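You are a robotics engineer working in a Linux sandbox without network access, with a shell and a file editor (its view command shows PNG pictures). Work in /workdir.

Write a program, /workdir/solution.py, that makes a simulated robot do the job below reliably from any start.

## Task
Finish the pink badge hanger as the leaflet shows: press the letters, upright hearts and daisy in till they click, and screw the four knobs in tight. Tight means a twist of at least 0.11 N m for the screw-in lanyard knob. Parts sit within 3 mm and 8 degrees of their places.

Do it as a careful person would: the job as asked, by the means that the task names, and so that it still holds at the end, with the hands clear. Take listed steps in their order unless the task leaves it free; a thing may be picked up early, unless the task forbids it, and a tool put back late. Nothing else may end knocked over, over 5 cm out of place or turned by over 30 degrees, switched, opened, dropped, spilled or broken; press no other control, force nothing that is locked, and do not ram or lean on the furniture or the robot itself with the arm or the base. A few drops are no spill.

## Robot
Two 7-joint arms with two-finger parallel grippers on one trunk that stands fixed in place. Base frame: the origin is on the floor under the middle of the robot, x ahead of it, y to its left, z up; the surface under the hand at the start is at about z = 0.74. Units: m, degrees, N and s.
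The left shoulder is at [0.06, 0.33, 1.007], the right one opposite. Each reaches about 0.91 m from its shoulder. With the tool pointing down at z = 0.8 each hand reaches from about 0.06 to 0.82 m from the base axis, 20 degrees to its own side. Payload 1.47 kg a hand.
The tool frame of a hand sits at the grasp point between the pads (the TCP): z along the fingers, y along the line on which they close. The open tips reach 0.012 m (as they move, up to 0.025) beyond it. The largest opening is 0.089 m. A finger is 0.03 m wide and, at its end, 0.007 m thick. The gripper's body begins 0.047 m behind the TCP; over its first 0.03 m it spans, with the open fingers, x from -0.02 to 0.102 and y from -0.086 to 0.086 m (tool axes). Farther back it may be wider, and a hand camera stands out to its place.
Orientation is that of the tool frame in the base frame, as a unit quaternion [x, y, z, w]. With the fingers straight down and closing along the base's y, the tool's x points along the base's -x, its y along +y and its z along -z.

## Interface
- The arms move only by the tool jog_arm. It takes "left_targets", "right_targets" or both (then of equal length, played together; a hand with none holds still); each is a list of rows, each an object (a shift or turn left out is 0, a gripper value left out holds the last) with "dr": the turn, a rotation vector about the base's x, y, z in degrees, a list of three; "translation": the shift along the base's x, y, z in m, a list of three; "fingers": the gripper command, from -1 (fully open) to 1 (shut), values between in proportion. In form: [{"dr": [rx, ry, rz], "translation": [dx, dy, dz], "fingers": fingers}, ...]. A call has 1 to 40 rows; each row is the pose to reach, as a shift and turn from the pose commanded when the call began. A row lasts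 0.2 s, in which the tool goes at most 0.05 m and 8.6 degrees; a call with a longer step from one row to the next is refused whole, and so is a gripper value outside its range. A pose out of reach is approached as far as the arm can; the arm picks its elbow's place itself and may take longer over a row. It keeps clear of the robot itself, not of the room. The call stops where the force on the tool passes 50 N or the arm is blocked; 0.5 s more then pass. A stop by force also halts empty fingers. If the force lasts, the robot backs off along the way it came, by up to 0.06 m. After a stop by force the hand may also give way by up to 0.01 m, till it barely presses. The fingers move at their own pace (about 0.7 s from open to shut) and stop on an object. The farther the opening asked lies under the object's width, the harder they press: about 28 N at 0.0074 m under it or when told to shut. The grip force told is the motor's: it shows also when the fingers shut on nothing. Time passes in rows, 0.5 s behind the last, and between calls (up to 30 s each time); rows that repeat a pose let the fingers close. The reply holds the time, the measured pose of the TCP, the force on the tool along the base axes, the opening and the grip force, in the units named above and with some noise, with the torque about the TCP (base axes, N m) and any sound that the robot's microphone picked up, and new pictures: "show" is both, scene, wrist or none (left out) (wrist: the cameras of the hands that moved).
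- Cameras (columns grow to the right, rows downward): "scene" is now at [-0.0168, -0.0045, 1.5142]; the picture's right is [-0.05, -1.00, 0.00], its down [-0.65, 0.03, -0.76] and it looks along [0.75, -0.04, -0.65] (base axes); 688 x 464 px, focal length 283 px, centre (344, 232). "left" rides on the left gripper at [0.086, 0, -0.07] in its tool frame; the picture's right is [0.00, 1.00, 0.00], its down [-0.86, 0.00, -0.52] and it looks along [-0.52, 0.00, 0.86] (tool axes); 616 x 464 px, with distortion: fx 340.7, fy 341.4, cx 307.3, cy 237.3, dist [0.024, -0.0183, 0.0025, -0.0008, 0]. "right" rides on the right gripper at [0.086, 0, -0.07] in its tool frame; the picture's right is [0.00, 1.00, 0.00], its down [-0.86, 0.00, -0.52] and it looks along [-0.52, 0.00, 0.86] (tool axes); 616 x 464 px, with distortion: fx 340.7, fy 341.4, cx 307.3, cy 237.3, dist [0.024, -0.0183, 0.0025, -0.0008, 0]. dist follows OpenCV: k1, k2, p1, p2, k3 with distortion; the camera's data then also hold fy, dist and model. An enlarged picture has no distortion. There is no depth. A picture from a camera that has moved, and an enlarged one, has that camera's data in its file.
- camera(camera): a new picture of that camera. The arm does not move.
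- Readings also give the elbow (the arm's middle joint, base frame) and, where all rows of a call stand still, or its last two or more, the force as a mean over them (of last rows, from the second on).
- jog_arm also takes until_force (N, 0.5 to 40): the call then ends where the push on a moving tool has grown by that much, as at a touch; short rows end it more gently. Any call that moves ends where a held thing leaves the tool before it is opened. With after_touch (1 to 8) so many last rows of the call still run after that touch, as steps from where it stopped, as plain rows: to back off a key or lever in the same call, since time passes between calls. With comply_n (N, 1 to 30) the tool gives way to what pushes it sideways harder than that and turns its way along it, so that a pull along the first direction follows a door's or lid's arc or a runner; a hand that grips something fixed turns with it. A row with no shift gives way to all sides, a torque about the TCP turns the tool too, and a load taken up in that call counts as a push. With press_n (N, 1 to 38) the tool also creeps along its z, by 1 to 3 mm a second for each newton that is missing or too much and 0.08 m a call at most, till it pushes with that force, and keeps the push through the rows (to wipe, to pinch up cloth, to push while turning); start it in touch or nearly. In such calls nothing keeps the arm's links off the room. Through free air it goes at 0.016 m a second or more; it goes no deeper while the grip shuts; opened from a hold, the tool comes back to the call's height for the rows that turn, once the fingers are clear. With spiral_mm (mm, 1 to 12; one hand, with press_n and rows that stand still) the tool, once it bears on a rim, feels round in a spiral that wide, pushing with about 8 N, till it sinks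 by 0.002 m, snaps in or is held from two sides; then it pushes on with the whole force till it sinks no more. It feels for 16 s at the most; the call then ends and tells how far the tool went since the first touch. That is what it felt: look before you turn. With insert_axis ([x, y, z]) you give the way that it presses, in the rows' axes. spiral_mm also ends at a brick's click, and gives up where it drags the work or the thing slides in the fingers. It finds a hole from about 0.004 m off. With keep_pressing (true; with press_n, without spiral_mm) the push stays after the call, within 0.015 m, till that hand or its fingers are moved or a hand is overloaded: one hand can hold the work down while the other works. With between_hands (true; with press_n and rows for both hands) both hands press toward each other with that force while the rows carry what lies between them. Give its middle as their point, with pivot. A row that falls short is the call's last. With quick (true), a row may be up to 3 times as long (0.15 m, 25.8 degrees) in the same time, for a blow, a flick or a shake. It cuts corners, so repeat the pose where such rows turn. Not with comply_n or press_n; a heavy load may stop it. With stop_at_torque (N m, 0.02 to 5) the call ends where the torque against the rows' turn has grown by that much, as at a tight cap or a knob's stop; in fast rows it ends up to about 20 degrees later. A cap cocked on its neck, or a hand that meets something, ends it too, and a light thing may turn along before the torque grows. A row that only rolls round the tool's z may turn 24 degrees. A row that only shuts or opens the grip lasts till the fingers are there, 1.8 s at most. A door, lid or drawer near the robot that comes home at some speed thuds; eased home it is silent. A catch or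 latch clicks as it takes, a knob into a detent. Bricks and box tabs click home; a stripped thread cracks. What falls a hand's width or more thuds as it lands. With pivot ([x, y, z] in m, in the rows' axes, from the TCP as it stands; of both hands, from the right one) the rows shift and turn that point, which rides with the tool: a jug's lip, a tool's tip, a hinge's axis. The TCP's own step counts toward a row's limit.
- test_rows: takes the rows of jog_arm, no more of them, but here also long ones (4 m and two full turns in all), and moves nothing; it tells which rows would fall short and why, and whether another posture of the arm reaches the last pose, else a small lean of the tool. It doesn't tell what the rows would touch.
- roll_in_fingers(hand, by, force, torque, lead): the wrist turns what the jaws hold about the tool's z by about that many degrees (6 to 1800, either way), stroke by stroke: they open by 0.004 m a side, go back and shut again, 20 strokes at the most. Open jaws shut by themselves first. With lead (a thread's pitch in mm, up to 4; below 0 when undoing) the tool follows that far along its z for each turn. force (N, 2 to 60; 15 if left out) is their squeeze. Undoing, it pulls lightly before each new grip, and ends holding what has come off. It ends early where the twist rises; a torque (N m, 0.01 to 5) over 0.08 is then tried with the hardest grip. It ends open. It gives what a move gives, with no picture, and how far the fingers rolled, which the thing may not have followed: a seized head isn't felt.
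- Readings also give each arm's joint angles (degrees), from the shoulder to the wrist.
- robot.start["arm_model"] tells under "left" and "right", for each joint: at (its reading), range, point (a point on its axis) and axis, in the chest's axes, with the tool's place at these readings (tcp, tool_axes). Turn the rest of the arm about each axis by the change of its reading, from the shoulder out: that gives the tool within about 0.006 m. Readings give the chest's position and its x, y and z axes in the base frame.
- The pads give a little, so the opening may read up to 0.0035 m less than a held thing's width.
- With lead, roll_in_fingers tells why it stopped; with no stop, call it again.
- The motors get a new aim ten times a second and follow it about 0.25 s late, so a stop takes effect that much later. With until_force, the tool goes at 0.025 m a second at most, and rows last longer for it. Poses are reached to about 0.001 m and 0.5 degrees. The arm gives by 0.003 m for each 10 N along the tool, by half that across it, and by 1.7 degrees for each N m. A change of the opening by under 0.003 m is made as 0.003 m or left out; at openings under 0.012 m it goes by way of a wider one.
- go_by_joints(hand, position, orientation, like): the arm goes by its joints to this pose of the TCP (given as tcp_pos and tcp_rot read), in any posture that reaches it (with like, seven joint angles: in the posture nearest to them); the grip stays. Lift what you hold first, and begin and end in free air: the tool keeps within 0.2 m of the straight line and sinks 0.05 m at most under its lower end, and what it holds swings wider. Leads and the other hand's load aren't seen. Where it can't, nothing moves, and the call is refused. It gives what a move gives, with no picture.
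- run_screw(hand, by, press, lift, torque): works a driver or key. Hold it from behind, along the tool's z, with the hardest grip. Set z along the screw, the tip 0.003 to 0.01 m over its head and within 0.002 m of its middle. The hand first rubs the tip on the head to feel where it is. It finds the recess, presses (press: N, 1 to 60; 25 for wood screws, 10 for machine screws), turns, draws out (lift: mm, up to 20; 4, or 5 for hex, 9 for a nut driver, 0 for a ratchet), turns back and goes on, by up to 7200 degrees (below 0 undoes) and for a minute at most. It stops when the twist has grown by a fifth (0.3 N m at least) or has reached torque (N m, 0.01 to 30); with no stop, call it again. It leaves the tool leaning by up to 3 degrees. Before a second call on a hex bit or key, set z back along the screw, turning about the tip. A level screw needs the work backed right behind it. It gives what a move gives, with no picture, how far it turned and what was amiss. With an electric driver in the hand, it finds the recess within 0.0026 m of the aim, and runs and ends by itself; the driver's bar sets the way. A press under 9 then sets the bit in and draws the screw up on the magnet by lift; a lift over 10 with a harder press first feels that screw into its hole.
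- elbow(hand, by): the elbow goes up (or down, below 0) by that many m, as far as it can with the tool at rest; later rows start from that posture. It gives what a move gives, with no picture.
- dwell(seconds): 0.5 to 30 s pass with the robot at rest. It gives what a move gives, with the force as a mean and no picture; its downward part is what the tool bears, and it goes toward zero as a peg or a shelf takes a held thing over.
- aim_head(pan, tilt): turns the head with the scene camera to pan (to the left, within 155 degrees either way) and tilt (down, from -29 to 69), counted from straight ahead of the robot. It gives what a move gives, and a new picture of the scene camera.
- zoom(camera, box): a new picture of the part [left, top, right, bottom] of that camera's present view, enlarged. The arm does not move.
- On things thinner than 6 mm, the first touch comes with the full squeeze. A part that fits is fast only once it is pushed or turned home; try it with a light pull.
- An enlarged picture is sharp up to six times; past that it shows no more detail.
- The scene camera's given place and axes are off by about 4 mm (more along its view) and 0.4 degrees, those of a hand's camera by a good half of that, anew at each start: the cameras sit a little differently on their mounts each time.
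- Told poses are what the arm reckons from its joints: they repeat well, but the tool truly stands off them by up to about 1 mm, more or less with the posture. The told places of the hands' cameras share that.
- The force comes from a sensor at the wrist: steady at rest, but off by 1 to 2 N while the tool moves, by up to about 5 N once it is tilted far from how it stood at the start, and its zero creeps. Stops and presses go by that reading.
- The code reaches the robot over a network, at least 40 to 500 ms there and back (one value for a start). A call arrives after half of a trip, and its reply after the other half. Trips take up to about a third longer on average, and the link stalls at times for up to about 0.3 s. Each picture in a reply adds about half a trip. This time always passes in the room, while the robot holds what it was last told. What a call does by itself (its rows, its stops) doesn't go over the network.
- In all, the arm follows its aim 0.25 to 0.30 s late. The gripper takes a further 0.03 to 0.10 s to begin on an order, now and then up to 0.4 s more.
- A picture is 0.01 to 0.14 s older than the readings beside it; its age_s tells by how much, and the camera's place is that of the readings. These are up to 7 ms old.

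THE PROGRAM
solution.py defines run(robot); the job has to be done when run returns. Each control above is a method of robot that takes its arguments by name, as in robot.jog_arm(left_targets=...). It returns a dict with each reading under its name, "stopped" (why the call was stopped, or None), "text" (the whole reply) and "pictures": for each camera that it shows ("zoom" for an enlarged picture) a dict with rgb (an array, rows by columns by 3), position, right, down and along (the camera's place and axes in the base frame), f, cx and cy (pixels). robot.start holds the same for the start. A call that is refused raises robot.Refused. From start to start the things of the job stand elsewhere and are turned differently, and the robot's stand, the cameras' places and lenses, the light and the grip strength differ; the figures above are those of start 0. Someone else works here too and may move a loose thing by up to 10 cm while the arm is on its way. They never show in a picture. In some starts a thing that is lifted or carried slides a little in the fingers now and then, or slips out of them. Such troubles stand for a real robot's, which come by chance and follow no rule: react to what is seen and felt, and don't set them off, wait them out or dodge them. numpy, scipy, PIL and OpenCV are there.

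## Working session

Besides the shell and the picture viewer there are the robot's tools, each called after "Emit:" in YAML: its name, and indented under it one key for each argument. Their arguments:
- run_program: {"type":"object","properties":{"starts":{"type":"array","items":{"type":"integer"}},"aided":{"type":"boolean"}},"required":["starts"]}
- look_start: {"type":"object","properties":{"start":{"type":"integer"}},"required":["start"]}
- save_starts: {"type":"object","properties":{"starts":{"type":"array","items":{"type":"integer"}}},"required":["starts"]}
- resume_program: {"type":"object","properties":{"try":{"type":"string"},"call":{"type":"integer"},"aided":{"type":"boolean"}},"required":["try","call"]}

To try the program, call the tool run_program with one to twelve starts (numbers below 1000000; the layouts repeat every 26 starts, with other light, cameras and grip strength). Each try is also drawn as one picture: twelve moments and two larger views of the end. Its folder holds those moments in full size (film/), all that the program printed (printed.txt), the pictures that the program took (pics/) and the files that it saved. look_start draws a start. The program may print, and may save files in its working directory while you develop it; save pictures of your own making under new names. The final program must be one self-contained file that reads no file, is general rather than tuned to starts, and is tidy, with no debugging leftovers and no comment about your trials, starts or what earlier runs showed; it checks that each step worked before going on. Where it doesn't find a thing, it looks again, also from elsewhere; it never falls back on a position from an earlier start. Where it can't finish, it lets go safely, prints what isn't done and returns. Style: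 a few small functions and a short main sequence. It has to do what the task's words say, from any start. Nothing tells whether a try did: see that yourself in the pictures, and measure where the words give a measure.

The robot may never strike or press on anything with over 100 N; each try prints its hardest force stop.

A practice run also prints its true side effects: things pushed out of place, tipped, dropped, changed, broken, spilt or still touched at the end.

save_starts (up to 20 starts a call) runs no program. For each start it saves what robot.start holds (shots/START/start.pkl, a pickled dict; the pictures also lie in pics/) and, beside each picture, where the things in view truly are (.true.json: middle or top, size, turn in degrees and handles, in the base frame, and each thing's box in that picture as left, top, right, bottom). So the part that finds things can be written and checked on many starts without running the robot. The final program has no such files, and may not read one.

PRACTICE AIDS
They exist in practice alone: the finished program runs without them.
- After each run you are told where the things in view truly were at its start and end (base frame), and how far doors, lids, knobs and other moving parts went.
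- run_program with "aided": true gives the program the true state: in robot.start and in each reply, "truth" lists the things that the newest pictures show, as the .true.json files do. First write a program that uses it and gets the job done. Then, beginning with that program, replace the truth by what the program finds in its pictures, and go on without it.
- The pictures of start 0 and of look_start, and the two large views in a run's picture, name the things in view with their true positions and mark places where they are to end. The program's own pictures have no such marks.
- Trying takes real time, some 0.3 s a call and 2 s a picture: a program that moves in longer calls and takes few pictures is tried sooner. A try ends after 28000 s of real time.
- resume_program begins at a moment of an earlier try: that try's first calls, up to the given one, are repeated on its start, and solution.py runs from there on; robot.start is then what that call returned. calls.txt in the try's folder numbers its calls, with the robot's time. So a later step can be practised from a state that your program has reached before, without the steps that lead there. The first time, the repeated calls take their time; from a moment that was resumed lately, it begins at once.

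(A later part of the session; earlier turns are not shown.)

Emit:
run_program:
  starts: [49,50,27,36,64,40,71,46,59,56,58,51]

```text
start 49: the program ran to its end; ended at 2215 s after 1023 calls; force stops 0; side effects: none; picture: runs/015_start49/film.png
truly, at the start (base frame, m): pegged letter b middle [0.612, 0.063, 0.763], turned -90.0 degrees; pegged letter a middle [0.791, -0.517, 0.754], turned -88.0 degrees; pegged letter d middle [0.713, -0.391, 0.757], turned -73.0 degrees; pegged letter g middle [0.475, 0.182, 0.755], turned 147.0 degrees; pegged letter e middle [0.485, 0.088, 0.762], turned 52.0 degrees; pegged letter s middle [0.469, -0.612, 0.756], turned -166.0 degrees; wooden heart middle [0.734, -0.127, 0.759], turned 9.0 degrees; wooden heart middle [0.468, -0.545, 0.759], turned -85.0 degrees; wooden daisy middle [0.731, 0.087, 0.759], turned -141.0 degrees; screw-in lanyard knob middle [0.668, -0.175, 0.76], turned -159.0 degrees; screw-in lanyard knob middle [0.725, -0.03, 0.76], turned -148.0 degrees; screw-in lanyard knob middle [0.673, -0.271, 0.76], turned 54.0 degrees; screw-in lanyard knob middle [0.753, -0.187, 0.76], turned -38.0 degrees; drilled pink plaque middle [0.557, -0.225, 0.759], turned -90.0 degrees; badge hanger work board middle [0.602, -0.225, 0.75], turned -90.0 degrees; fabric paint middle [0.474, 0.54, 0.831], turned -90.0 degrees
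truly, at the end (base frame, m): pegged letter b middle [0.584, -0.097, 0.77], turned -90.0 degrees; pegged letter a middle [0.584, -0.149, 0.77], turned -90.0 degrees; pegged letter d middle [0.584, -0.199, 0.77], turned -89.0 degrees; pegged letter g middle [0.584, -0.251, 0.77], turned -90.0 degrees; pegged letter e middle [0.584, -0.301, 0.77], turned -90.0 degrees; pegged letter s middle [0.584, -0.353, 0.77], turned -90.0 degrees; wooden heart middle [0.584, -0.054, 0.77], turned -89.0 degrees; wooden heart middle [0.584, -0.398, 0.77], turned -92.0 degrees; wooden daisy middle [0.52, -0.226, 0.771], turned 135.0 degrees; screw-in lanyard knob middle [0.52, -0.366, 0.786], turned 155.0 degrees; screw-in lanyard knob middle [0.52, -0.086, 0.786], turned 154.0 degrees; screw-in lanyard knob middle [0.52, -0.161, 0.786], turned -103.0 degrees; screw-in lanyard knob middle [0.52, -0.291, 0.786], turned -49.0 degrees; fabric paint middle [0.474, 0.54, 0.831], turned -90.0 degrees; folded painted t-shirt middle [0.502, 0.545, 0.771], turned -89.0 degrees; folded painted t-shirt middle [0.494, 0.537, 0.75], turned -91.0 degrees
A: no grip will do for the A; looking again
A: the right arm was stopped: stopped (right hand): the held thing left the tool; the commanded pose is now the measured one; looking again
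A: no grip will do for the A; looking again
A: no grip will do for the A; looking again
A: no grip will do for the A; looking again
A: no grip will do for the A; looking again
A: no grip will do for the A; looking again
A: no grip will do for the A; looking again
A: no grip will do for the A; looking again
knob: the right arm was stopped: stopped (right hand): the held thing left the tool; the commanded pose is now the measured one; looking again
All parts have clicked in and all knobs are tight.

start 50: the program ran to its end; ended at 2201 s after 1007 calls; force stops 0; side effects: none; picture: runs/015_start50/film.png
truly, at the start (base frame, m): pegged letter b middle [0.612, 0.264, 0.763], turned -90.0 degrees; pegged letter a middle [0.448, -0.375, 0.758], turned 147.0 degrees; pegged letter d middle [0.61, -0.312, 0.763], turned 0.0 degrees; pegged letter g middle [0.712, 0.163, 0.76], turned 54.0 degrees; pegged letter e middle [0.478, 0.382, 0.756], turned 56.0 degrees; pegged letter s middle [0.751, -0.31, 0.76], turned 37.0 degrees; wooden heart middle [0.782, 0.31, 0.749], turned 114.0 degrees; wooden heart middle [0.706, -0.242, 0.759], turned 173.0 degrees; wooden daisy middle [0.432, 0.289, 0.751], turned -66.0 degrees; screw-in lanyard knob middle [0.669, -0.122, 0.76], turned 145.0 degrees; screw-in lanyard knob middle [0.745, 0.072, 0.76], turned -126.0 degrees; screw-in lanyard knob middle [0.756, -0.206, 0.756], turned 60.0 degrees; screw-in lanyard knob middle [0.73, -0.166, 0.76], turned -138.0 degrees; drilled pink plaque middle [0.557, -0.025, 0.759], turned -90.0 degrees; badge hanger work board middle [0.602, -0.025, 0.75], turned -90.0 degrees
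truly, at the end (base frame, m): pegged letter b middle [0.583, 0.103, 0.77], turned -90.0 degrees; pegged letter a middle [0.583, 0.051, 0.77], turned -90.0 degrees; pegged letter d middle [0.583, 0.002, 0.77], turned -90.0 degrees; pegged letter g middle [0.583, -0.051, 0.77], turned -90.0 degrees; pegged letter e middle [0.583, -0.101, 0.77], turned -90.0 degrees; pegged letter s middle [0.583, -0.153, 0.77], turned 90.0 degrees; wooden heart middle [0.582, 0.146, 0.77], turned -90.0 degrees; wooden heart middle [0.583, -0.198, 0.77], turned -89.0 degrees; wooden daisy middle [0.519, -0.026, 0.771], turned 0.0 degrees; screw-in lanyard knob middle [0.519, 0.039, 0.786], turned -52.0 degrees; screw-in lanyard knob middle [0.519, 0.114, 0.786], turned -138.0 degrees; screw-in lanyard knob middle [0.519, -0.166, 0.786], turned 111.0 degrees; screw-in lanyard knob middle [0.519, -0.091, 0.786], turned -176.0 degrees; fabric paint middle [0.474, 0.74, 0.831], turned -90.0 degrees; folded painted t-shirt middle [0.502, 0.745, 0.771], turned -89.0 degrees; folded painted t-shirt middle [0.494, 0.737, 0.75], turned -91.0 degrees
knob: the knob lies differently now; looking again
All parts have clicked in and all knobs are tight.

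start 27: the program ran to its end; ended at 3276 s after 1623 calls; force stops 0; side effects: none; picture: runs/015_start27/film.png
truly, at the start (base frame, m): pegged letter b middle [0.683, 0.139, 0.757], turned -46.0 degrees; pegged letter a middle [0.613, -0.441, 0.752], turned 144.0 degrees; pegged letter d middle [0.685, -0.254, 0.757], turned 88.0 degrees; pegged letter g middle [0.475, 0.331, 0.76], turned 32.0 degrees; pegged letter e middle [0.773, 0.279, 0.754], turned 33.0 degrees; pegged letter s middle [0.46, -0.32, 0.76], turned 77.0 degrees; wooden heart middle [0.802, 0.372, 0.751], turned -69.0 degrees; wooden heart middle [0.737, -0.127, 0.758], turned 92.0 degrees; wooden daisy middle [0.672, -0.043, 0.759], turned -37.0 degrees; screw-in lanyard knob middle [0.734, 0.211, 0.76], turned -39.0 degrees; screw-in lanyard knob middle [0.402, 0.076, 0.751], turned 56.0 degrees; screw-in lanyard knob middle [0.753, -0.377, 0.76], turned -56.0 degrees; screw-in lanyard knob middle [0.756, -0.062, 0.756], turned 65.0 degrees; drilled pink plaque middle [0.557, -0.025, 0.759], turned -90.0 degrees; badge hanger work board middle [0.602, -0.025, 0.75], turned -90.0 degrees
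truly, at the end (base frame, m): pegged letter b middle [0.582, 0.104, 0.77], turned -90.0 degrees; pegged letter a middle [0.582, 0.052, 0.77], turned -90.0 degrees; pegged letter d middle [0.582, 0.002, 0.77], turned -90.0 degrees; pegged letter g middle [0.582, -0.05, 0.77], turned -90.0 degrees; pegged letter e middle [0.582, -0.1, 0.77], turned -90.0 degrees; pegged letter s middle [0.583, -0.152, 0.77], turned 90.0 degrees; wooden heart middle [0.315, -0.003, 0.749], turned -91.0 degrees; wooden heart middle [0.348, -0.114, 0.749], turned -179.0 degrees; wooden daisy middle [0.518, -0.025, 0.771], turned 135.0 degrees; screw-in lanyard knob middle [0.518, -0.09, 0.786], turned 164.0 degrees; screw-in lanyard knob middle [0.518, 0.115, 0.786], turned -117.0 degrees; screw-in lanyard knob middle [0.519, -0.165, 0.786], turned 143.0 degrees; screw-in lanyard knob middle [0.518, 0.04, 0.786], turned 64.0 degrees; fabric paint middle [0.474, 0.74, 0.831], turned -90.0 degrees; folded painted t-shirt middle [0.502, 0.745, 0.771], turned -89.0 degrees; folded painted t-shirt middle [0.494, 0.737, 0.75], turned -91.0 degrees
Not done: heart, heart

start 36: the program crashed; ended at 3403 s after 1669 calls; force stops 0; side effects: none; picture: runs/015_start36/film.png
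truly, at the start (base frame, m): pegged letter b middle [0.434, 0.022, 0.753], turned -149.0 degrees; pegged letter a middle [0.744, -0.562, 0.761], turned 78.0 degrees; pegged letter d middle [0.678, -0.417, 0.757], turned -97.0 degrees; pegged letter g middle [0.527, 0.062, 0.763], turned 0.0 degrees; pegged letter e middle [0.446, 0.124, 0.754], turned 78.0 degrees; pegged letter s middle [0.567, -0.587, 0.763], turned -90.0 degrees; wooden heart middle [0.56, 0.197, 0.749], turned -178.0 degrees; wooden heart middle [0.549, -0.643, 0.753], turned -99.0 degrees; wooden daisy middle [0.692, 0.062, 0.763], turned -90.0 degrees; screw-in lanyard knob middle [0.765, 0.048, 0.756], turned 140.0 degrees; screw-in lanyard knob middle [0.728, -0.264, 0.76], turned -37.0 degrees; screw-in lanyard knob middle [0.737, -0.18, 0.76], turned -176.0 degrees; screw-in lanyard knob middle [0.662, -0.019, 0.76], turned 180.0 degrees; drilled pink plaque middle [0.557, -0.225, 0.759], turned -90.0 degrees; badge hanger work board middle [0.602, -0.225, 0.75], turned -90.0 degrees; badge hanger leaflet middle [0.88, -0.225, 0.873], turned -90.0 degrees
truly, at the end (base frame, m): pegged letter b middle [0.584, -0.097, 0.77], turned -90.0 degrees; pegged letter a middle [0.584, -0.149, 0.77], turned -90.0 degrees; pegged letter d middle [0.584, -0.199, 0.77], turned -90.0 degrees; pegged letter g middle [0.584, -0.251, 0.77], turned -91.0 degrees; pegged letter e middle [0.584, -0.301, 0.77], turned -90.0 degrees; pegged letter s middle [0.584, -0.353, 0.77], turned 90.0 degrees; wooden heart middle [0.345, -0.038, 0.749], turned -89.0 degrees; wooden heart middle [0.349, 0.069, 0.753], turned 104.0 degrees; wooden daisy middle [0.52, -0.226, 0.771], turned -90.0 degrees; screw-in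 lanyard knob middle [0.305, -0.12, 0.751], turned 43.0 degrees; screw-in lanyard knob middle [0.52, -0.291, 0.786], turned 102.0 degrees; screw-in lanyard knob middle [0.52, -0.161, 0.786], turned 129.0 degrees; screw-in lanyard knob middle [0.52, -0.086, 0.786], turned 134.0 degrees; fabric paint middle [0.474, 0.54, 0.831], turned -90.0 degrees; folded painted t-shirt middle [0.502, 0.545, 0.771], turned -89.0 degrees; folded painted t-shirt middle [0.494, 0.537, 0.75], turned -91.0 degrees
A: the A didn't come up; looking again
heart: the heart didn't come up; looking again
knob: the knob isn't in its place; looking again
Traceback (most recent call last):
  File "solution.py", line 1574, in run
    if install(bench, place):
       ~~~~~~~^^^^^^^^^^^^^^
  File "solution.py", line 1539, in install
    move(bench, part, place, whim=2 * mishaps)
    ~~~~^^^^^^^^^^^^^^^^^^^^^^^^^^^^^^^^^^^^^^
  File "solution.py", line 1381, in move
    held, planned = pick(bench, part, hand, grip, width), Part(part.shape, inv(grip))
                    ~~~~^^^^^^^^^^^^^^^^^^^^^^^^^^^^^^^^
  File "solution.py", line 1299, in pick
    seen = reach_for(bench, part, hand, grip, width)
  File "solution.py", line 1281, in reach_for
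    rig.travel(hand, over(part.pose @ grip, part, width))
    ~~~~~~~~~~^^^^^^^^^^^^^^^^^^^^^^^^^^^^^^^^^^^^^^^^^^^
  File "solution.py", line 904, in travel
    self.park(*(set(SIDE) - {hand}))
    ~~~~~~~~~^^^^^^^^^^^^^^^^^^^^^^^
  File "solution.py", line 911, in park
    self.swing(hand, pose(turn(2, SIDE[hand] * np.pi / 2) @ turn(0, np.pi), [0.33, y, 1.0]))
    ~~~~~~~~~~^^^^^^^^^^^^^^^^^^^^^^^^^^^^^^^^^^^^^^^^^^^^^^^^^^^^^^^^^^^^^^^^^^^^^^^^^^^^^^
  File "solution.py", line 895, in swing
    stopped = (stopped or self.go(hand, q) or self.call("dwell", seconds=0.5)
                          ~~~~~~~^^^^^^^^^
  File "solution.py", line 881, in go
    return self.call("go_by_joints", hand=hand, position=T[:3, 3].tolist(), like=(q / DEG).tolist(),
           ~~~~~~~~~^^^^^^^^^^^^^^^^^^^^^^^^^^^^^^^^^^^^^^^^^^^^^^^^^^^^^^^^^^^^^^^^^^^^^^^^^^^^^^^^
  File "solution.py", line 819, in call
    trace(self, control, arguments)  # dev
    ~~~~~^^^^^^^^^^^^^^^^^^^^^^^^^^
  File "/workdir/dev/devlog.py", line 26, in trace
    if S['clock']>LIMIT: raise RuntimeError('dev time limit')
                         ^^^^^^^^^^^^^^^^^^^^^^^^^^^^^^^^^^^^
RuntimeError: dev time limit

start 64: the program ran to its end; ended at 1947 s after 785 calls; force stops 0; side effects: none; picture: runs/015_start64/film.png
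truly, at the start (base frame, m): pegged letter b middle [0.481, 0.059, 0.762], turned -20.0 degrees; pegged letter a middle [0.527, -0.512, 0.763], turned 180.0 degrees; pegged letter d middle [0.734, -0.426, 0.757], turned 153.0 degrees; pegged letter g middle [0.737, -0.015, 0.76], turned -24.0 degrees; pegged letter e middle [0.567, 0.138, 0.763], turned -90.0 degrees; pegged letter s middle [0.442, -0.372, 0.755], turned 96.0 degrees; wooden heart middle [0.752, 0.056, 0.759], turned 132.0 degrees; wooden heart middle [0.726, -0.368, 0.759], turned 150.0 degrees; wooden daisy middle [0.63, 0.188, 0.751], turned 6.0 degrees; screw-in lanyard knob middle [0.751, 0.182, 0.755], turned 25.0 degrees; screw-in lanyard knob middle [0.735, -0.117, 0.76], turned 95.0 degrees; screw-in lanyard knob middle [0.662, -0.148, 0.76], turned 150.0 degrees; screw-in lanyard knob middle [0.671, -0.098, 0.76], turned 166.0 degrees; drilled pink plaque middle [0.557, -0.225, 0.759], turned -90.0 degrees; badge hanger work board middle [0.602, -0.225, 0.75], turned -90.0 degrees; badge hanger leaflet middle [0.88, -0.225, 0.873], turned -90.0 degrees
truly, at the end (base frame, m): pegged letter b middle [0.584, -0.097, 0.77], turned -90.0 degrees; pegged letter a middle [0.584, -0.149, 0.77], turned -91.0 degrees; pegged letter d middle [0.584, -0.199, 0.77], turned -90.0 degrees; pegged letter g middle [0.584, -0.251, 0.77], turned -90.0 degrees; pegged letter e middle [0.584, -0.301, 0.77], turned -90.0 degrees; pegged letter s middle [0.584, -0.353, 0.77], turned -90.0 degrees; wooden heart middle [0.731, 0.033, 0.76], turned 133.0 degrees; wooden heart middle [0.584, -0.398, 0.77], turned -89.0 degrees; wooden daisy middle [0.52, -0.226, 0.771], turned -135.0 degrees; screw-in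 lanyard knob middle [0.52, -0.366, 0.786], turned -153.0 degrees; screw-in lanyard knob middle [0.52, -0.291, 0.786], turned 139.0 degrees; screw-in lanyard knob middle [0.52, -0.086, 0.786], turned -68.0 degrees; screw-in lanyard knob middle [0.52, -0.161, 0.786], turned 132.0 degrees; fabric paint middle [0.474, 0.54, 0.831], turned -90.0 degrees; folded painted t-shirt middle [0.502, 0.545, 0.771], turned -89.0 degrees; folded painted t-shirt middle [0.494, 0.537, 0.75], turned -91.0 degrees
heart: the right arm was stopped: stopped in row 3 (right hand): the held thing left the tool; the commanded pose is now the measured one; looking again
heart: no grip will do for the heart; looking again
heart: no grip will do for the heart; looking again
heart: no grip will do for the heart; looking again
heart: no grip will do for the heart; looking again
heart: no grip will do for the heart; looking again
heart: no grip will do for the heart; looking again
heart: no grip will do for the heart; looking again
heart: no grip will do for the heart; looking again
heart: no grip will do for the heart; looking again
heart: no grip will do for the heart; looking again
heart: no grip will do for the heart; looking again
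heart: no grip will do for the heart; looking again
heart: no grip will do for the heart; looking again
heart: no grip will do for the heart; looking again
heart: no grip will do for the heart; looking again
Not done: heart

start 40: the program ran to its end; ended at 2378 s after 891 calls; force stops 0; side effects: none; picture: runs/015_start40/film.png
truly, at the start (base frame, m): pegged letter b middle [0.474, 0.329, 0.758], turned 23.0 degrees; pegged letter a middle [0.414, -0.355, 0.749], turned 43.0 degrees; pegged letter d middle [0.582, -0.484, 0.757], turned 80.0 degrees; pegged letter g middle [0.753, 0.289, 0.756], turned -115.0 degrees; pegged letter e middle [0.766, 0.204, 0.751], turned -157.0 degrees; pegged letter s middle [0.677, -0.311, 0.76], turned 91.0 degrees; wooden heart middle [0.624, 0.336, 0.749], turned -118.0 degrees; wooden heart middle [0.513, -0.489, 0.75], turned -115.0 degrees; wooden daisy middle [0.47, 0.225, 0.76], turned 25.0 degrees; screw-in lanyard knob middle [0.766, 0.041, 0.755], turned -18.0 degrees; screw-in lanyard knob middle [0.721, -0.262, 0.76], turned -127.0 degrees; screw-in lanyard knob middle [0.443, -0.074, 0.756], turned 159.0 degrees; screw-in lanyard knob middle [0.747, -0.47, 0.756], turned -22.0 degrees; drilled pink plaque middle [0.557, -0.075, 0.759], turned -90.0 degrees; badge hanger work board middle [0.602, -0.075, 0.75], turned -90.0 degrees
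truly, at the end (base frame, m): pegged letter b middle [0.584, 0.054, 0.77], turned -90.0 degrees; pegged letter a middle [0.584, 0.001, 0.77], turned -90.0 degrees; pegged letter d middle [0.584, -0.048, 0.77], turned -90.0 degrees; pegged letter g middle [0.584, -0.1, 0.77], turned -90.0 degrees; pegged letter e middle [0.584, -0.15, 0.77], turned -90.0 degrees; pegged letter s middle [0.584, -0.203, 0.77], turned 90.0 degrees; wooden heart middle [0.584, 0.097, 0.77], turned -88.0 degrees; wooden heart middle [0.584, -0.247, 0.77], turned -90.0 degrees; wooden daisy middle [0.52, -0.075, 0.771], turned -45.0 degrees; screw-in lanyard knob middle [0.52, -0.01, 0.786], turned 137.0 degrees; screw-in lanyard knob middle [0.52, -0.14, 0.786], turned -70.0 degrees; screw-in lanyard knob middle [0.52, 0.065, 0.786], turned 69.0 degrees; screw-in lanyard knob middle [0.52, -0.215, 0.786], turned -130.0 degrees; folded painted t-shirt middle [0.502, 0.695, 0.771], turned -89.0 degrees; folded painted t-shirt middle [0.494, 0.687, 0.75], turned -91.0 degrees
E: the left arm has no free way; looking again
heart: the heart didn't come up; looking again
heart: the heart lies differently now; looking again
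heart: the right arm has no free way; looking again
heart: the right arm has no free way; looking again
heart: the right arm has no free way; looking again
All parts have clicked in and all knobs are tight.

start 71: the program ran to its end; ended at 1798 s after 738 calls; force stops 0; side effects: none; picture: runs/015_start71/film.png
truly, at the start (base frame, m): pegged letter b middle [0.721, 0.202, 0.757], turned -103.0 degrees; pegged letter a middle [0.469, -0.32, 0.758], turned 92.0 degrees; pegged letter d middle [0.61, -0.312, 0.763], turned 0.0 degrees; pegged letter g middle [0.698, 0.133, 0.76], turned -97.0 degrees; pegged letter e middle [0.442, 0.294, 0.753], turned 177.0 degrees; pegged letter s middle [0.467, -0.393, 0.759], turned 22.0 degrees; wooden heart middle [0.595, 0.405, 0.753], turned -9.0 degrees; wooden heart middle [0.671, -0.227, 0.759], turned 137.0 degrees; wooden daisy middle [0.771, 0.285, 0.75], turned 84.0 degrees; screw-in lanyard knob middle [0.66, 0.057, 0.76], turned 180.0 degrees; screw-in lanyard knob middle [0.756, -0.297, 0.756], turned -49.0 degrees; screw-in lanyard knob middle [0.448, -0.084, 0.76], turned -124.0 degrees; screw-in lanyard knob middle [0.662, -0.145, 0.76], turned -53.0 degrees; drilled pink plaque middle [0.557, -0.025, 0.759], turned -90.0 degrees; badge hanger work board middle [0.602, -0.025, 0.75], turned -90.0 degrees
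truly, at the end (base frame, m): pegged letter b middle [0.583, 0.102, 0.77], turned -90.0 degrees; pegged letter a middle [0.583, 0.05, 0.77], turned -90.0 degrees; pegged letter d middle [0.583, 0.0, 0.77], turned -90.0 degrees; pegged letter g middle [0.583, -0.052, 0.77], turned -90.0 degrees; pegged letter e middle [0.583, -0.102, 0.77], turned -90.0 degrees; pegged letter s middle [0.583, -0.154, 0.77], turned -90.0 degrees; wooden heart middle [0.583, 0.145, 0.77], turned -90.0 degrees; wooden heart middle [0.583, -0.199, 0.77], turned -89.0 degrees; wooden daisy middle [0.519, -0.027, 0.771], turned 90.0 degrees; screw-in lanyard knob middle [0.519, 0.113, 0.786], turned 45.0 degrees; screw-in lanyard knob middle [0.519, -0.167, 0.786], turned -102.0 degrees; screw-in lanyard knob middle [0.519, 0.038, 0.786], turned -80.0 degrees; screw-in lanyard knob middle [0.519, -0.092, 0.786], turned -35.0 degrees; fabric paint middle [0.474, 0.74, 0.831], turned -90.0 degrees; folded painted t-shirt middle [0.502, 0.745, 0.771], turned -89.0 degrees; folded painted t-shirt middle [0.494, 0.737, 0.75], turned -91.0 degrees
All parts have clicked in and all knobs are tight.

start 46: the program ran to its end; ended at 2020 s after 849 calls; force stops 0; side effects: none; picture: runs/015_start46/film.png
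truly, at the start (base frame, m): pegged letter b middle [0.735, -0.012, 0.757], turned -146.0 degrees; pegged letter a middle [0.475, -0.605, 0.761], turned -134.0 degrees; pegged letter d middle [0.766, -0.495, 0.753], turned -3.0 degrees; pegged letter g middle [0.442, 0.068, 0.755], turned 149.0 degrees; pegged letter e middle [0.506, 0.183, 0.757], turned -135.0 degrees; pegged letter s middle [0.467, -0.495, 0.76], turned -10.0 degrees; wooden heart middle [0.652, 0.137, 0.763], turned -90.0 degrees; wooden heart middle [0.6, -0.647, 0.749], turned -3.0 degrees; wooden daisy middle [0.64, 0.22, 0.751], turned -15.0 degrees; screw-in lanyard knob middle [0.73, -0.396, 0.76], turned 158.0 degrees; screw-in lanyard knob middle [0.659, -0.243, 0.76], turned -174.0 degrees; screw-in lanyard knob middle [0.674, -0.07, 0.76], turned 110.0 degrees; screw-in lanyard knob middle [0.73, -0.129, 0.76], turned -163.0 degrees; drilled pink plaque middle [0.557, -0.225, 0.759], turned -90.0 degrees; badge hanger work board middle [0.602, -0.225, 0.75], turned -90.0 degrees
truly, at the end (base frame, m): pegged letter b middle [0.584, -0.095, 0.77], turned -90.0 degrees; pegged letter a middle [0.584, -0.148, 0.77], turned -90.0 degrees; pegged letter d middle [0.584, -0.197, 0.77], turned -90.0 degrees; pegged letter g middle [0.584, -0.249, 0.77], turned -90.0 degrees; pegged letter e middle [0.584, -0.299, 0.77], turned -90.0 degrees; pegged letter s middle [0.584, -0.352, 0.77], turned -90.0 degrees; wooden heart middle [0.584, -0.052, 0.77], turned -91.0 degrees; wooden heart middle [0.583, -0.396, 0.77], turned -89.0 degrees; wooden daisy middle [0.52, -0.224, 0.771], turned -45.0 degrees; screw-in lanyard knob middle [0.52, -0.289, 0.786], turned 123.0 degrees; screw-in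 lanyard knob middle [0.52, -0.159, 0.786], turned 80.0 degrees; screw-in lanyard knob middle [0.52, -0.084, 0.786], turned -149.0 degrees; screw-in lanyard knob middle [0.52, -0.364, 0.786], turned -125.0 degrees; fabric paint middle [0.474, 0.54, 0.831], turned -90.0 degrees; folded painted t-shirt middle [0.502, 0.545, 0.771], turned -89.0 degrees; folded painted t-shirt middle [0.494, 0.537, 0.75], turned -91.0 degrees
heart: the right arm was stopped: stopped in row 4 (right hand): the held thing left the tool; the commanded pose is now the measured one; looking again
All parts have clicked in and all knobs are tight.

start 59: the program ran to its end; ended at 1772 s after 705 calls; force stops 0; side effects: none; picture: runs/015_start59/film.png
truly, at the start (base frame, m): pegged letter b middle [0.749, 0.141, 0.757], turned -59.0 degrees; pegged letter a middle [0.452, -0.555, 0.758], turned 148.0 degrees; pegged letter d middle [0.711, -0.361, 0.762], turned 51.0 degrees; pegged letter g middle [0.695, -0.047, 0.76], turned 70.0 degrees; pegged letter e middle [0.496, 0.191, 0.755], turned -2.0 degrees; pegged letter s middle [0.741, -0.634, 0.754], turned -32.0 degrees; wooden heart middle [0.598, 0.187, 0.75], turned 55.0 degrees; wooden heart middle [0.754, -0.559, 0.759], turned 70.0 degrees; wooden daisy middle [0.681, 0.016, 0.759], turned 9.0 degrees; screw-in lanyard knob middle [0.431, 0.056, 0.755], turned -147.0 degrees; screw-in lanyard knob middle [0.367, -0.087, 0.751], turned -24.0 degrees; screw-in lanyard knob middle [0.356, -0.358, 0.751], turned 150.0 degrees; screw-in lanyard knob middle [0.668, -0.259, 0.76], turned 5.0 degrees; drilled pink plaque middle [0.557, -0.225, 0.759], turned -90.0 degrees; badge hanger work board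 middle [0.602, -0.225, 0.75], turned -90.0 degrees; fabric paint middle [0.474, 0.54, 0.831], turned -90.0 degrees
truly, at the end (base frame, m): pegged letter b middle [0.586, -0.096, 0.77], turned -90.0 degrees; pegged letter a middle [0.586, -0.149, 0.77], turned -90.0 degrees; pegged letter d middle [0.586, -0.198, 0.77], turned -90.0 degrees; pegged letter g middle [0.586, -0.25, 0.77], turned -90.0 degrees; pegged letter e middle [0.586, -0.3, 0.77], turned -90.0 degrees; pegged letter s middle [0.586, -0.353, 0.77], turned 90.0 degrees; wooden heart middle [0.586, -0.053, 0.77], turned -90.0 degrees; wooden heart middle [0.585, -0.397, 0.77], turned -89.0 degrees; wooden daisy middle [0.522, -0.225, 0.771], turned 135.0 degrees; screw-in lanyard knob middle [0.522, -0.365, 0.786], turned -83.0 degrees; screw-in lanyard knob middle [0.522, -0.085, 0.786], turned 21.0 degrees; screw-in lanyard knob middle [0.522, -0.29, 0.786], turned 177.0 degrees; screw-in lanyard knob middle [0.522, -0.16, 0.786], turned 127.0 degrees; fabric paint middle [0.474, 0.54, 0.831], turned -90.0 degrees; folded painted t-shirt middle [0.502, 0.545, 0.771], turned -89.0 degrees; folded painted t-shirt middle [0.494, 0.537, 0.75], turned -91.0 degrees
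knob: the knob isn't where it was; looking again
knob: the right arm was stopped: stopped in row 17 (right hand): the arm was blocked (forearm on something outside); the commanded pose is now the measured one; looking again
All parts have clicked in and all knobs are tight.

start 56: the program ran to its end; ended at 1976 s after 948 calls; force stops 0; side effects: none; picture: runs/015_start56/film.png
truly, at the start (base frame, m): pegged letter b middle [0.479, 0.337, 0.753], turned 170.0 degrees; pegged letter a middle [0.702, -0.282, 0.758], turned 30.0 degrees; pegged letter d middle [0.46, -0.401, 0.757], turned 113.0 degrees; pegged letter g middle [0.47, 0.215, 0.76], turned -140.0 degrees; pegged letter e middle [0.43, 0.126, 0.753], turned 128.0 degrees; pegged letter s middle [0.476, -0.487, 0.755], turned -161.0 degrees; wooden heart middle [0.785, 0.181, 0.753], turned -146.0 degrees; wooden heart middle [0.686, -0.507, 0.751], turned -53.0 degrees; wooden daisy middle [0.669, -0.057, 0.759], turned -164.0 degrees; screw-in lanyard knob middle [0.684, 0.142, 0.76], turned 85.0 degrees; screw-in lanyard knob middle [0.665, 0.037, 0.76], turned -46.0 degrees; screw-in lanyard knob middle [0.672, -0.117, 0.76], turned -166.0 degrees; drilled pink plaque middle [0.557, -0.075, 0.759], turned -90.0 degrees; badge hanger work board middle [0.602, -0.075, 0.75], turned -90.0 degrees
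truly, at the end (base frame, m): pegged letter b middle [0.585, 0.053, 0.77], turned -90.0 degrees; pegged letter a middle [0.584, 0.001, 0.77], turned -90.0 degrees; pegged letter d middle [0.585, -0.049, 0.77], turned -90.0 degrees; pegged letter g middle [0.584, -0.101, 0.77], turned -90.0 degrees; pegged letter e middle [0.585, -0.151, 0.77], turned -90.0 degrees; pegged letter s middle [0.584, -0.203, 0.77], turned -90.0 degrees; wooden heart middle [0.584, 0.096, 0.77], turned -91.0 degrees; wooden heart middle [0.584, -0.248, 0.77], turned -90.0 degrees; wooden daisy middle [0.521, -0.076, 0.771], turned 45.0 degrees; screw-in lanyard knob middle [0.684, 0.142, 0.76], turned 85.0 degrees; screw-in lanyard knob middle [0.521, -0.011, 0.786], turned -59.0 degrees; screw-in lanyard knob middle [0.521, -0.141, 0.786], turned -85.0 degrees; screw-in lanyard knob middle [0.52, -0.216, 0.786], turned 126.0 degrees; folded painted t-shirt middle [0.502, 0.695, 0.771], turned -89.0 degrees; folded painted t-shirt middle [0.494, 0.687, 0.75], turned -91.0 degrees
knob: the fingers don't get round the knob; looking again
knob: no grip will do for the knob; looking again
knob: no grip will do for the knob; looking again
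knob: no grip will do for the knob; looking again
knob: no grip will do for the knob; looking again
knob: no grip will do for the knob; looking again
knob: no grip will do for the knob; looking again
knob: no grip will do for the knob; looking again
knob: no grip will do for the knob; looking again
knob: no grip will do for the knob; looking again
knob: no grip will do for the knob; looking again
knob: no grip will do for the knob; looking again
knob: no grip will do for the knob; looking again
knob: no grip will do for the knob; looking again
knob: no grip will do for the knob; looking again
knob: the knob isn't where it was; looking again
Not done: knob

start 58: the program ran to its end; ended at 1885 s after 735 calls; force stops 0; side effects: none; picture: runs/015_start58/film.png
truly, at the start (base frame, m): pegged letter b middle [0.68, 0.284, 0.756], turned -78.0 degrees; pegged letter a middle [0.449, -0.428, 0.758], turned 38.0 degrees; pegged letter d middle [0.61, -0.412, 0.763], turned 0.0 degrees; pegged letter g middle [0.766, 0.152, 0.755], turned -91.0 degrees; pegged letter e middle [0.768, 0.247, 0.754], turned 70.0 degrees; wooden heart middle [0.47, 0.179, 0.759], turned 106.0 degrees; wooden heart middle [0.686, -0.323, 0.759], turned 109.0 degrees; wooden daisy middle [0.692, 0.162, 0.763], turned -90.0 degrees; screw-in lanyard knob middle [0.748, -0.337, 0.76], turned -59.0 degrees; screw-in lanyard knob middle [0.708, 0.091, 0.76], turned -148.0 degrees; screw-in lanyard knob middle [0.725, 0.017, 0.76], turned 57.0 degrees; screw-in lanyard knob middle [0.431, -0.201, 0.755], turned -134.0 degrees; fabric paint middle [0.474, 0.64, 0.831], turned -90.0 degrees; folded painted t-shirt middle [0.502, 0.645, 0.771], turned -89.0 degrees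; folded painted t-shirt middle [0.494, 0.637, 0.75], turned -91.0 degrees; drilled pink plaque middle [0.557, -0.125, 0.759], turned -90.0 degrees
truly, at the end (base frame, m): pegged letter b middle [0.583, 0.004, 0.77], turned -90.0 degrees; pegged letter a middle [0.583, -0.048, 0.77], turned -90.0 degrees; pegged letter d middle [0.583, -0.098, 0.77], turned -90.0 degrees; pegged letter g middle [0.583, -0.15, 0.77], turned -90.0 degrees; pegged letter e middle [0.583, -0.2, 0.77], turned -90.0 degrees; pegged letter s middle [0.583, -0.252, 0.77], turned 91.0 degrees; wooden heart middle [0.583, 0.047, 0.77], turned -90.0 degrees; wooden heart middle [0.583, -0.297, 0.77], turned -87.0 degrees; wooden daisy middle [0.519, -0.125, 0.771], turned -90.0 degrees; screw-in lanyard knob middle [0.519, -0.19, 0.786], turned -96.0 degrees; screw-in lanyard knob middle [0.52, 0.015, 0.786], turned -171.0 degrees; screw-in lanyard knob middle [0.519, -0.265, 0.786], turned -169.0 degrees; screw-in lanyard knob middle [0.519, -0.06, 0.786], turned -68.0 degrees; fabric paint middle [0.474, 0.64, 0.831], turned -90.0 degrees; folded painted t-shirt middle [0.502, 0.645, 0.771], turned -89.0 degrees; folded painted t-shirt middle [0.494, 0.637, 0.75], turned -91.0 degrees
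knob: the left arm was stopped: stopped in row 14 (left hand): the held thing left the tool; the commanded pose is now the measured one; looking again
knob: the right arm was stopped: stopped (right hand): the held thing left the tool; the commanded pose is now the measured one; looking again
All parts have clicked in and all knobs are tight.

start 51: the program ran to its end; ended at 1946 s after 734 calls; force stops 0; side effects: none; picture: runs/015_start51/film.png
truly, at the start (base frame, m): pegged letter b middle [0.768, 0.176, 0.753], turned 98.0 degrees; pegged letter a middle [0.701, -0.542, 0.753], turned 174.0 degrees; pegged letter d middle [0.755, -0.407, 0.751], turned 173.0 degrees; pegged letter g middle [0.527, 0.162, 0.763], turned 0.0 degrees; pegged letter e middle [0.441, 0.196, 0.754], turned -115.0 degrees; pegged letter s middle [0.548, -0.565, 0.751], turned 66.0 degrees; wooden heart middle [0.747, 0.257, 0.759], turned 112.0 degrees; wooden heart middle [0.481, -0.488, 0.759], turned 157.0 degrees; wooden daisy middle [0.678, 0.049, 0.76], turned 61.0 degrees; screw-in lanyard knob middle [0.765, -0.115, 0.755], turned 34.0 degrees; screw-in lanyard knob middle [0.706, 0.109, 0.76], turned -93.0 degrees; screw-in lanyard knob middle [0.743, -0.25, 0.76], turned 143.0 degrees; screw-in lanyard knob middle [0.367, -0.41, 0.751], turned -146.0 degrees; drilled pink plaque middle [0.557, -0.125, 0.759], turned -90.0 degrees; badge hanger work board middle [0.602, -0.125, 0.75], turned -90.0 degrees
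truly, at the end (base frame, m): pegged letter b middle [0.584, 0.003, 0.77], turned -90.0 degrees; pegged letter a middle [0.584, -0.05, 0.77], turned -90.0 degrees; pegged letter d middle [0.584, -0.099, 0.77], turned -90.0 degrees; pegged letter g middle [0.584, -0.151, 0.77], turned -90.0 degrees; pegged letter e middle [0.584, -0.201, 0.77], turned -89.0 degrees; pegged letter s middle [0.584, -0.254, 0.77], turned -91.0 degrees; wooden heart middle [0.584, 0.046, 0.77], turned -90.0 degrees; wooden heart middle [0.584, -0.298, 0.77], turned -90.0 degrees; wooden daisy middle [0.52, -0.126, 0.771], turned 90.0 degrees; screw-in lanyard knob middle [0.52, -0.061, 0.786], turned -113.0 degrees; screw-in lanyard knob middle [0.52, 0.014, 0.786], turned -170.0 degrees; screw-in lanyard knob middle [0.52, -0.191, 0.786], turned -50.0 degrees; screw-in lanyard knob middle [0.52, -0.266, 0.786], turned 179.0 degrees; fabric paint middle [0.474, 0.64, 0.831], turned -90.0 degrees; folded painted t-shirt middle [0.502, 0.645, 0.771], turned -89.0 degrees; folded painted t-shirt middle [0.494, 0.637, 0.75], turned -91.0 degrees
All parts have clicked in and all knobs are tight.
```

```bash
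cd /workdir
tail -qn1 runs/015_*/log.txt | cut -c1-60,100-; grep -n "MOVE\|found\|best stop\|TROUBLE\|DONE" runs/015_start27/log.txt | awk '/DONE S/{f=1} f' | head -60 | cut -c1-170
```

```text
[1343 3276s] END ['heart', 'heart'] snapsnapsnapsnapsnapsnap
[1367 3398s] MOVE knob right to place pick z [-0.58  0.67 -0
[727 2377s] END [] snapsnapsnapsnapsnapsnapsnapsnapsnap cpu 
[695 2020s] END [] snapsnapsnapsnapsnapsnapsnapsnapsnap cpu 
[819 2215s] END [] snapthudsnapsnapsnapsnapsnapsnapsnapsnapt
[825 2201s] END [] snapsnapsnapsnapsnapsnapsnapsnapsnap cpu 
[598 1946s] END [] snapsnapsnapsnapsnapsnapsnapsnapsnap cpu 
[751 1976s] END ['knob'] snapsnapsnapsnapsnapsnapsnapsnapsna
[598 1885s] END [] snapsnapsnapsnapsnapsnapsnapsnapsnap cpu 
[571 1772s] END [] snapsnapsnapsnapsnapsnapsnapsnapsnap cpu 
[622 1947s] END ['heart'] snapsnapsnapsnapsnapsnapsnapsnap c
[599 1798s] END [] snapsnapsnapsnapsnapsnapsnapsnapsnap cpu 
124:[290 549s] === DONE S
125:[290 549s]   best stop table 48.11 [ 0.36 -0.04  0.75] 0.00
126:[290 549s] MOVE heart left to table pick z [ 0.37  0.79 -0.49] put z [-0.5  -0.04 -0.87] w 26.02
131:[316 605s]   found heart merit 58.89 rival 33.79 share 0.87 [349.7  -45.56 747.71] tilt 89.20 k077
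132:[319 613s]   found heart merit 24.32 rival 13.65 share 0.62 [350.06 -44.41 749.62] tilt 89.54 k078
133:[319 613s]   best stop table 15.95 [ 0.35 -0.04  0.75] 0.71
134:[319 613s] MOVE heart right to table pick z [-0.01 -0.04 -1.  ] put z [-0.71 -0.   -0.71] w 26.02
139:[348 670s]   found heart merit 35.30 rival 32.58 share 0.83 [334.84 -44.01 738.64] tilt 92.00 k082
140:[351 674s]   found heart merit 31.06 rival 14.34 share 0.65 [335.25 -44.54 749.07] tilt 90.39 k083
141:[351 674s]   best stop table 19.04 [ 0.32 -0.12  0.75] 0.71
142:[351 674s] MOVE heart right to table pick z [-0.    0.12 -0.99] put z [ 0.   -0.71 -0.71] w 26.02
146:[360 698s]   best stop table 15.55 [ 0.32 -0.12  0.75] 0.71
148:[374 729s]   found heart merit 34.79 rival 31.92 share 0.90 [ 318.11 -129.01  744.34] tilt 91.02 k087
149:[377 737s]   found heart merit 32.91 rival 13.17 share 0.65 [ 321.75 -128.63  748.81] tilt 92.07 k088
150:[377 737s]   best stop table 15.95 [ 0.32 -0.    0.75] 0.71
151:[377 737s] MOVE heart right to table pick z [ 0.   -0.02 -1.  ] put z [-0.71 -0.   -0.71] w 26.02
156:[400 785s]   found heart merit 37.65 rival 28.26 share 0.85 [310.65  -4.6  739.32] tilt 92.03 k092
157:[403 789s]   found heart merit 33.44 rival 18.20 share 0.66 [311.07  -5.29 749.32] tilt 90.48 k093
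158:[403 789s]   best stop table 15.95 [ 0.32 -0.    0.75] 0.71
159:[403 789s] MOVE heart left to table pick z [ 0.01 -0.02 -1.  ] put z [-0.71 -0.   -0.71] w 26.02
164:[428 842s]   found heart merit 44.15 rival 42.78 share 0.84 [309.61  -1.26 746.97] tilt 91.19 k097
165:[430 845s]   found heart merit 50.67 rival 21.64 share 0.75 [309.72  -1.19 749.51] tilt 89.83 k098
166:[430 845s]   best stop table 15.95 [ 0.32 -0.    0.75] 0.71
167:[430 845s] MOVE heart left to table pick z [-0.   -0.02 -1.  ] put z [-0.71 -0.   -0.71] w 26.02
172:[453 889s]   found heart merit 32.99 rival 32.55 share 0.89 [310.14   1.79 745.97] tilt 90.53 k102
173:[455 892s]   found heart merit 48.23 rival 18.97 share 0.75 [310.22  -1.35 749.54] tilt 89.85 k103
174:[455 892s]   best stop table 15.95 [ 0.32 -0.    0.75] 0.71
175:[455 892s] MOVE heart left to table pick z [-0.   -0.03 -1.  ] put z [-0.71 -0.   -0.71] w 26.02
180:[478 935s]   found heart merit 45.15 rival 40.09 share 0.82 [309.36  -0.86 746.84] tilt 91.04 k107
181:[480 938s]   found heart merit 47.39 rival 18.34 share 0.74 [309.45  -0.64 749.98] tilt 89.80 k108
182:[480 938s]   best stop table 15.95 [ 0.32 -0.    0.75] 0.71
183:[480 938s] MOVE heart left to table pick z [-0.   -0.03 -1.  ] put z [-0.71 -0.   -0.71] w 26.02
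188:[503 981s]   found heart merit 41.69 rival 33.34 share 0.85 [309.33  -2.73 745.93] tilt 89.21 k112
189:[505 984s]   found heart merit 46.92 rival 23.50 share 0.75 [309.73  -3.15 749.57] tilt 89.91 k113
190:[505 984s]   best stop table 15.95 [ 0.32 -0.    0.75] 0.71
191:[505 984s] MOVE heart left to table pick z [-0.   -0.03 -1.  ] put z [-0.71 -0.   -0.71] w 26.02
196:[528 1027s]   found heart merit 40.19 rival 33.47 share 0.84 [309.23  -1.49 746.58] tilt 89.08 k117
197:[530 1030s]   found heart merit 45.97 rival 19.79 share 0.73 [309.58  -1.82 749.68] tilt 89.88 k118
198:[530 1030s]   best stop table 15.95 [ 0.32 -0.    0.75] 0.71
199:[530 1030s] MOVE heart left to table pick z [-0.   -0.04 -1.  ] put z [-0.71 -0.   -0.71] w 26.02
204:[553 1073s]   found heart merit 42.43 rival 32.76 share 0.83 [309.    -2.34 746.97] tilt 90.83 k122
205:[555 1076s]   found heart merit 34.98 rival 13.53 share 0.64 [309.05  -1.79 750.22] tilt 90.58 k123
206:[555 1076s]   best stop table 15.96 [ 0.32 -0.    0.75] 0.71
207:[555 1076s] MOVE heart left to table pick z [ 0.01 -0.05 -1.  ] put z [-0.71 -0.   -0.71] w 26.02
212:[578 1119s]   found heart merit 38.96 rival 33.94 share 0.87 [309.36  -0.32 745.26] tilt 89.77 k127
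213:[580 1122s]   found heart merit 50.31 rival 20.39 share 0.69 [309.55  -0.94 749.3 ] tilt 89.81 k128
214:[580 1122s]   best stop table 15.95 [ 0.32 -0.    0.75] 0.71
215:[580 1122s] MOVE heart left to table pick z [-0.   -0.04 -1.  ] put z [-0.71 -0.   -0.71] w 26.02
219:[589 1144s]   best stop table 13.84 [ 0.32 -0.    0.75] 0.71
221:[603 1172s]   found heart merit 48.53 rival 35.33 share 0.83 [309.47  -0.97 746.49] tilt 91.65 k132
222:[605 1175s]   found heart merit 50.01 rival 22.54 share 0.77 [309.4   -0.87 749.14] tilt 89.82 k133
223:[605 1175s]   best stop table 15.95 [ 0.32 -0.    0.75] 0.71
224:[605 1175s] MOVE heart left to table pick z [-0.   -0.03 -1.  ] put z [-0.71 -0.   -0.71] w 26.02
229:[628 1218s]   found heart merit 46.82 rival 45.80 share 0.85 [309.38  -0.57 746.33] tilt 89.51 k137
230:[630 1221s]   found heart merit 43.37 rival 13.51 share 0.65 [309.13  -0.75 749.36] tilt 89.77 k138
231:[630 1221s]   best stop table 15.95 [ 0.32 -0.    0.75] 0.71
232:[630 1221s] MOVE heart left to table pick z [-0.01 -0.04 -1.  ] put z [-0.71 -0.   -0.71] w 26.02
237:[653 1265s]   found heart merit 50.60 rival 48.84 share 0.76 [308.69  -2.32 748.59] tilt 89.70 k142
238:[656 1269s]   found heart merit 49.49 rival 26.17 share 0.74 [308.77  -2.36 749.11] tilt 89.83 k143
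239:[656 1269s]   best stop table 15.95 [ 0.32 -0.    0.75] 0.71
```

```bash
cd /workdir; for s in 49 64 46 58; do echo "=== $s"; grep -B7 "TROUBLE.*left the tool" runs/015_start$s/log.txt | grep -v "best stop\|seat?" | cut -c1-150; done; for s in 49 27 36 64 40 71 46 59 56 58 51 50; do echo -n "$s: "; grep -c thud runs/015_start$s/trace.txt; done
```

```text
=== 49
[162 302s]   found A merit 43.84 rival 37.65 share 0.66 [ 794.54 -516.25  754.38] tilt 89.62 k052
[165 309s]   found A merit 49.53 rival 34.63 share 0.66 [ 794.21 -516.3   754.61] tilt 90.82 k053
[165 309s] MOVE knob right to table pick z [-0.06  0.11 -0.99] put z [ 0.02  0.14 -0.99] w 52.50
[169 320s]   see knob right share 0.90 moved [-3.59  2.21  0.37] [-0.2   0.3   0.56] k054
[172 326s]   shut -0.10 [-0.2, 0.5, 1.6] off [-0.27  0.21  0.65]
[173 329s]   held 0.81 shift [-0.39 -1.15  0.21] turn [ 1.19 -0.48  0.04] k055
[175 333s] TROUBLE the right arm was stopped: stopped (right hand): the held thing left the tool; the commanded pose is now the measured one
--
[758 1950s]   found knob merit 83.62 rival 0 share 0.78 [346.08  11.51 751.78] tilt 83.58 k176
[758 1950s] MOVE knob right to place pick z [-0.61  0.53 -0.59] put z [ 0.25  0.43 -0.87] w 25.00
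[764 1962s]   see knob right share 0.92 moved [ 0.41  0.76 -0.02] [-0.31 -0.39 -0.19] k177
[767 1968s]   shut -0.50 [0.1, -0.7, 3.0] off [ 0.25 -0.3   0.28]
[768 1970s]   held 0.64 shift [0.84 0.02 0.24] turn [0.03 0.88 0.12] k178
[769 1972s] refused go_by_joints it found no way there; nothing moved [ 23.81  -0.46 -41.7  133.68  41.76  48.31  73.  ] [  24.8   18.7    0.   118.6 
[770 1974s] TROUBLE the right arm was stopped: stopped (right hand): the held thing left the tool; the commanded pose is now the measured one
=== 64
[269 556s]   pressed 24 [-1.3, -0.1, 25.2] snap
[271 559s] === DONE S
[271 559s] MOVE heart right to place pick z [ 0.31  0.45 -0.84] put z [ 0.12 -0.12 -0.98] w 26.02
[276 569s]   see heart right share 0.67 moved [0.31 2.35 0.42] [-0.51 -1.37  0.08] k072
[279 575s]   shut -0.32 [0.1, -0.3, 0.5] off [ 0.12 -0.19 -0.33]
[280 578s]   held 0.75 shift [-0.88 -0.62  0.86] turn [0.69 1.58 0.91] k073
[281 579s] TROUBLE the right arm was stopped: stopped in row 3 (right hand): the held thing left the tool; the commanded pose is now the measured one
=== 46
[357 744s]   found heart merit 48.80 rival 31.59 share 0.91 [347.8    2.24 751.12] tilt 52.12 k085
[360 748s]   found heart merit 28.38 rival 5.48 share 0.64 [348.03   1.23 751.56] tilt 50.11 k086
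[360 748s] MOVE heart right to place pick z [ 0.17  0.02 -0.98] put z [-0.45 -0.46 -0.77] w 26.02
[365 756s]   see heart right share 0.95 moved [ 0.15 -0.12 -0.15] [-0.21 -0.44 -0.26] k087
[368 762s]   shut -0.32 [0.5, 0.3, 0.4] off [-0.44 -0.46  0.35]
[369 764s]   held 0.74 shift [-0.27 -0.25  0.2 ] turn [ 0.59 -1.72 -1.77] k088
[370 766s] TROUBLE the right arm was stopped: stopped in row 4 (right hand): the held thing left the tool; the commanded pose is now the measured one
=== 58
[502 1530s]   fingertips at [ 0.17  0.01 -1.35] right
[503 1531s] === DONE knob
[503 1531s] MOVE knob left to table pick z [ 0.21 -0.01 -0.98] put z [ 0.14 -0.02 -0.99] w 52.50
[509 1546s]   see knob left share 0.84 moved [-0.82  0.08 -0.3 ] [-0.65 -0.39 -0.65] k110
[512 1553s]   shut 0.30 [0.8, -0.2, -0.6] off [-1.05  0.29  0.47]
[513 1555s]   held 0.67 shift [-0.44 -0.12  0.53] turn [2.02 0.23 0.82] k111
[517 1564s] TROUBLE the left arm was stopped: stopped in row 14 (left hand): the held thing left the tool; the commanded pose is now the measured one
--
[533 1592s]   found knob merit 93.75 rival 0 share 0.79 [279.84 -31.16 752.1 ] tilt 84.02 k115
[533 1592s] MOVE knob right to place pick z [-0.28  0.86 -0.44] put z [ 0.17  0.3  -0.94] w 25.00
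[539 1607s]   see knob right share 0.88 moved [-0.88 -1.35 -0.63] [-0.97 -0.29  0.12] k116
[542 1613s]   shut 0.00 [-3.1, 0.6, 1.8] off [ 0.22 -0.02  0.75]
[543 1616s]   held 0.57 shift [-0.88 -0.8  -0.12] turn [ 0.02 -0.35 -0.02] k117
[544 1618s] refused go_by_joints it found no way there; nothing moved [-79.61 -17.18  77.59 134.72  47.52  48.82  87.  ] [ -20.    -6.1   37.7  155.4 
[545 1622s] TROUBLE the right arm was stopped: stopped (right hand): the held thing left the tool; the commanded pose is now the measured one
49: 2
27: 0
36: 0
64: 0
40: 0
71: 0
46: 0
59: 0
56: 0
58: 0
51: 0
50: 0
```

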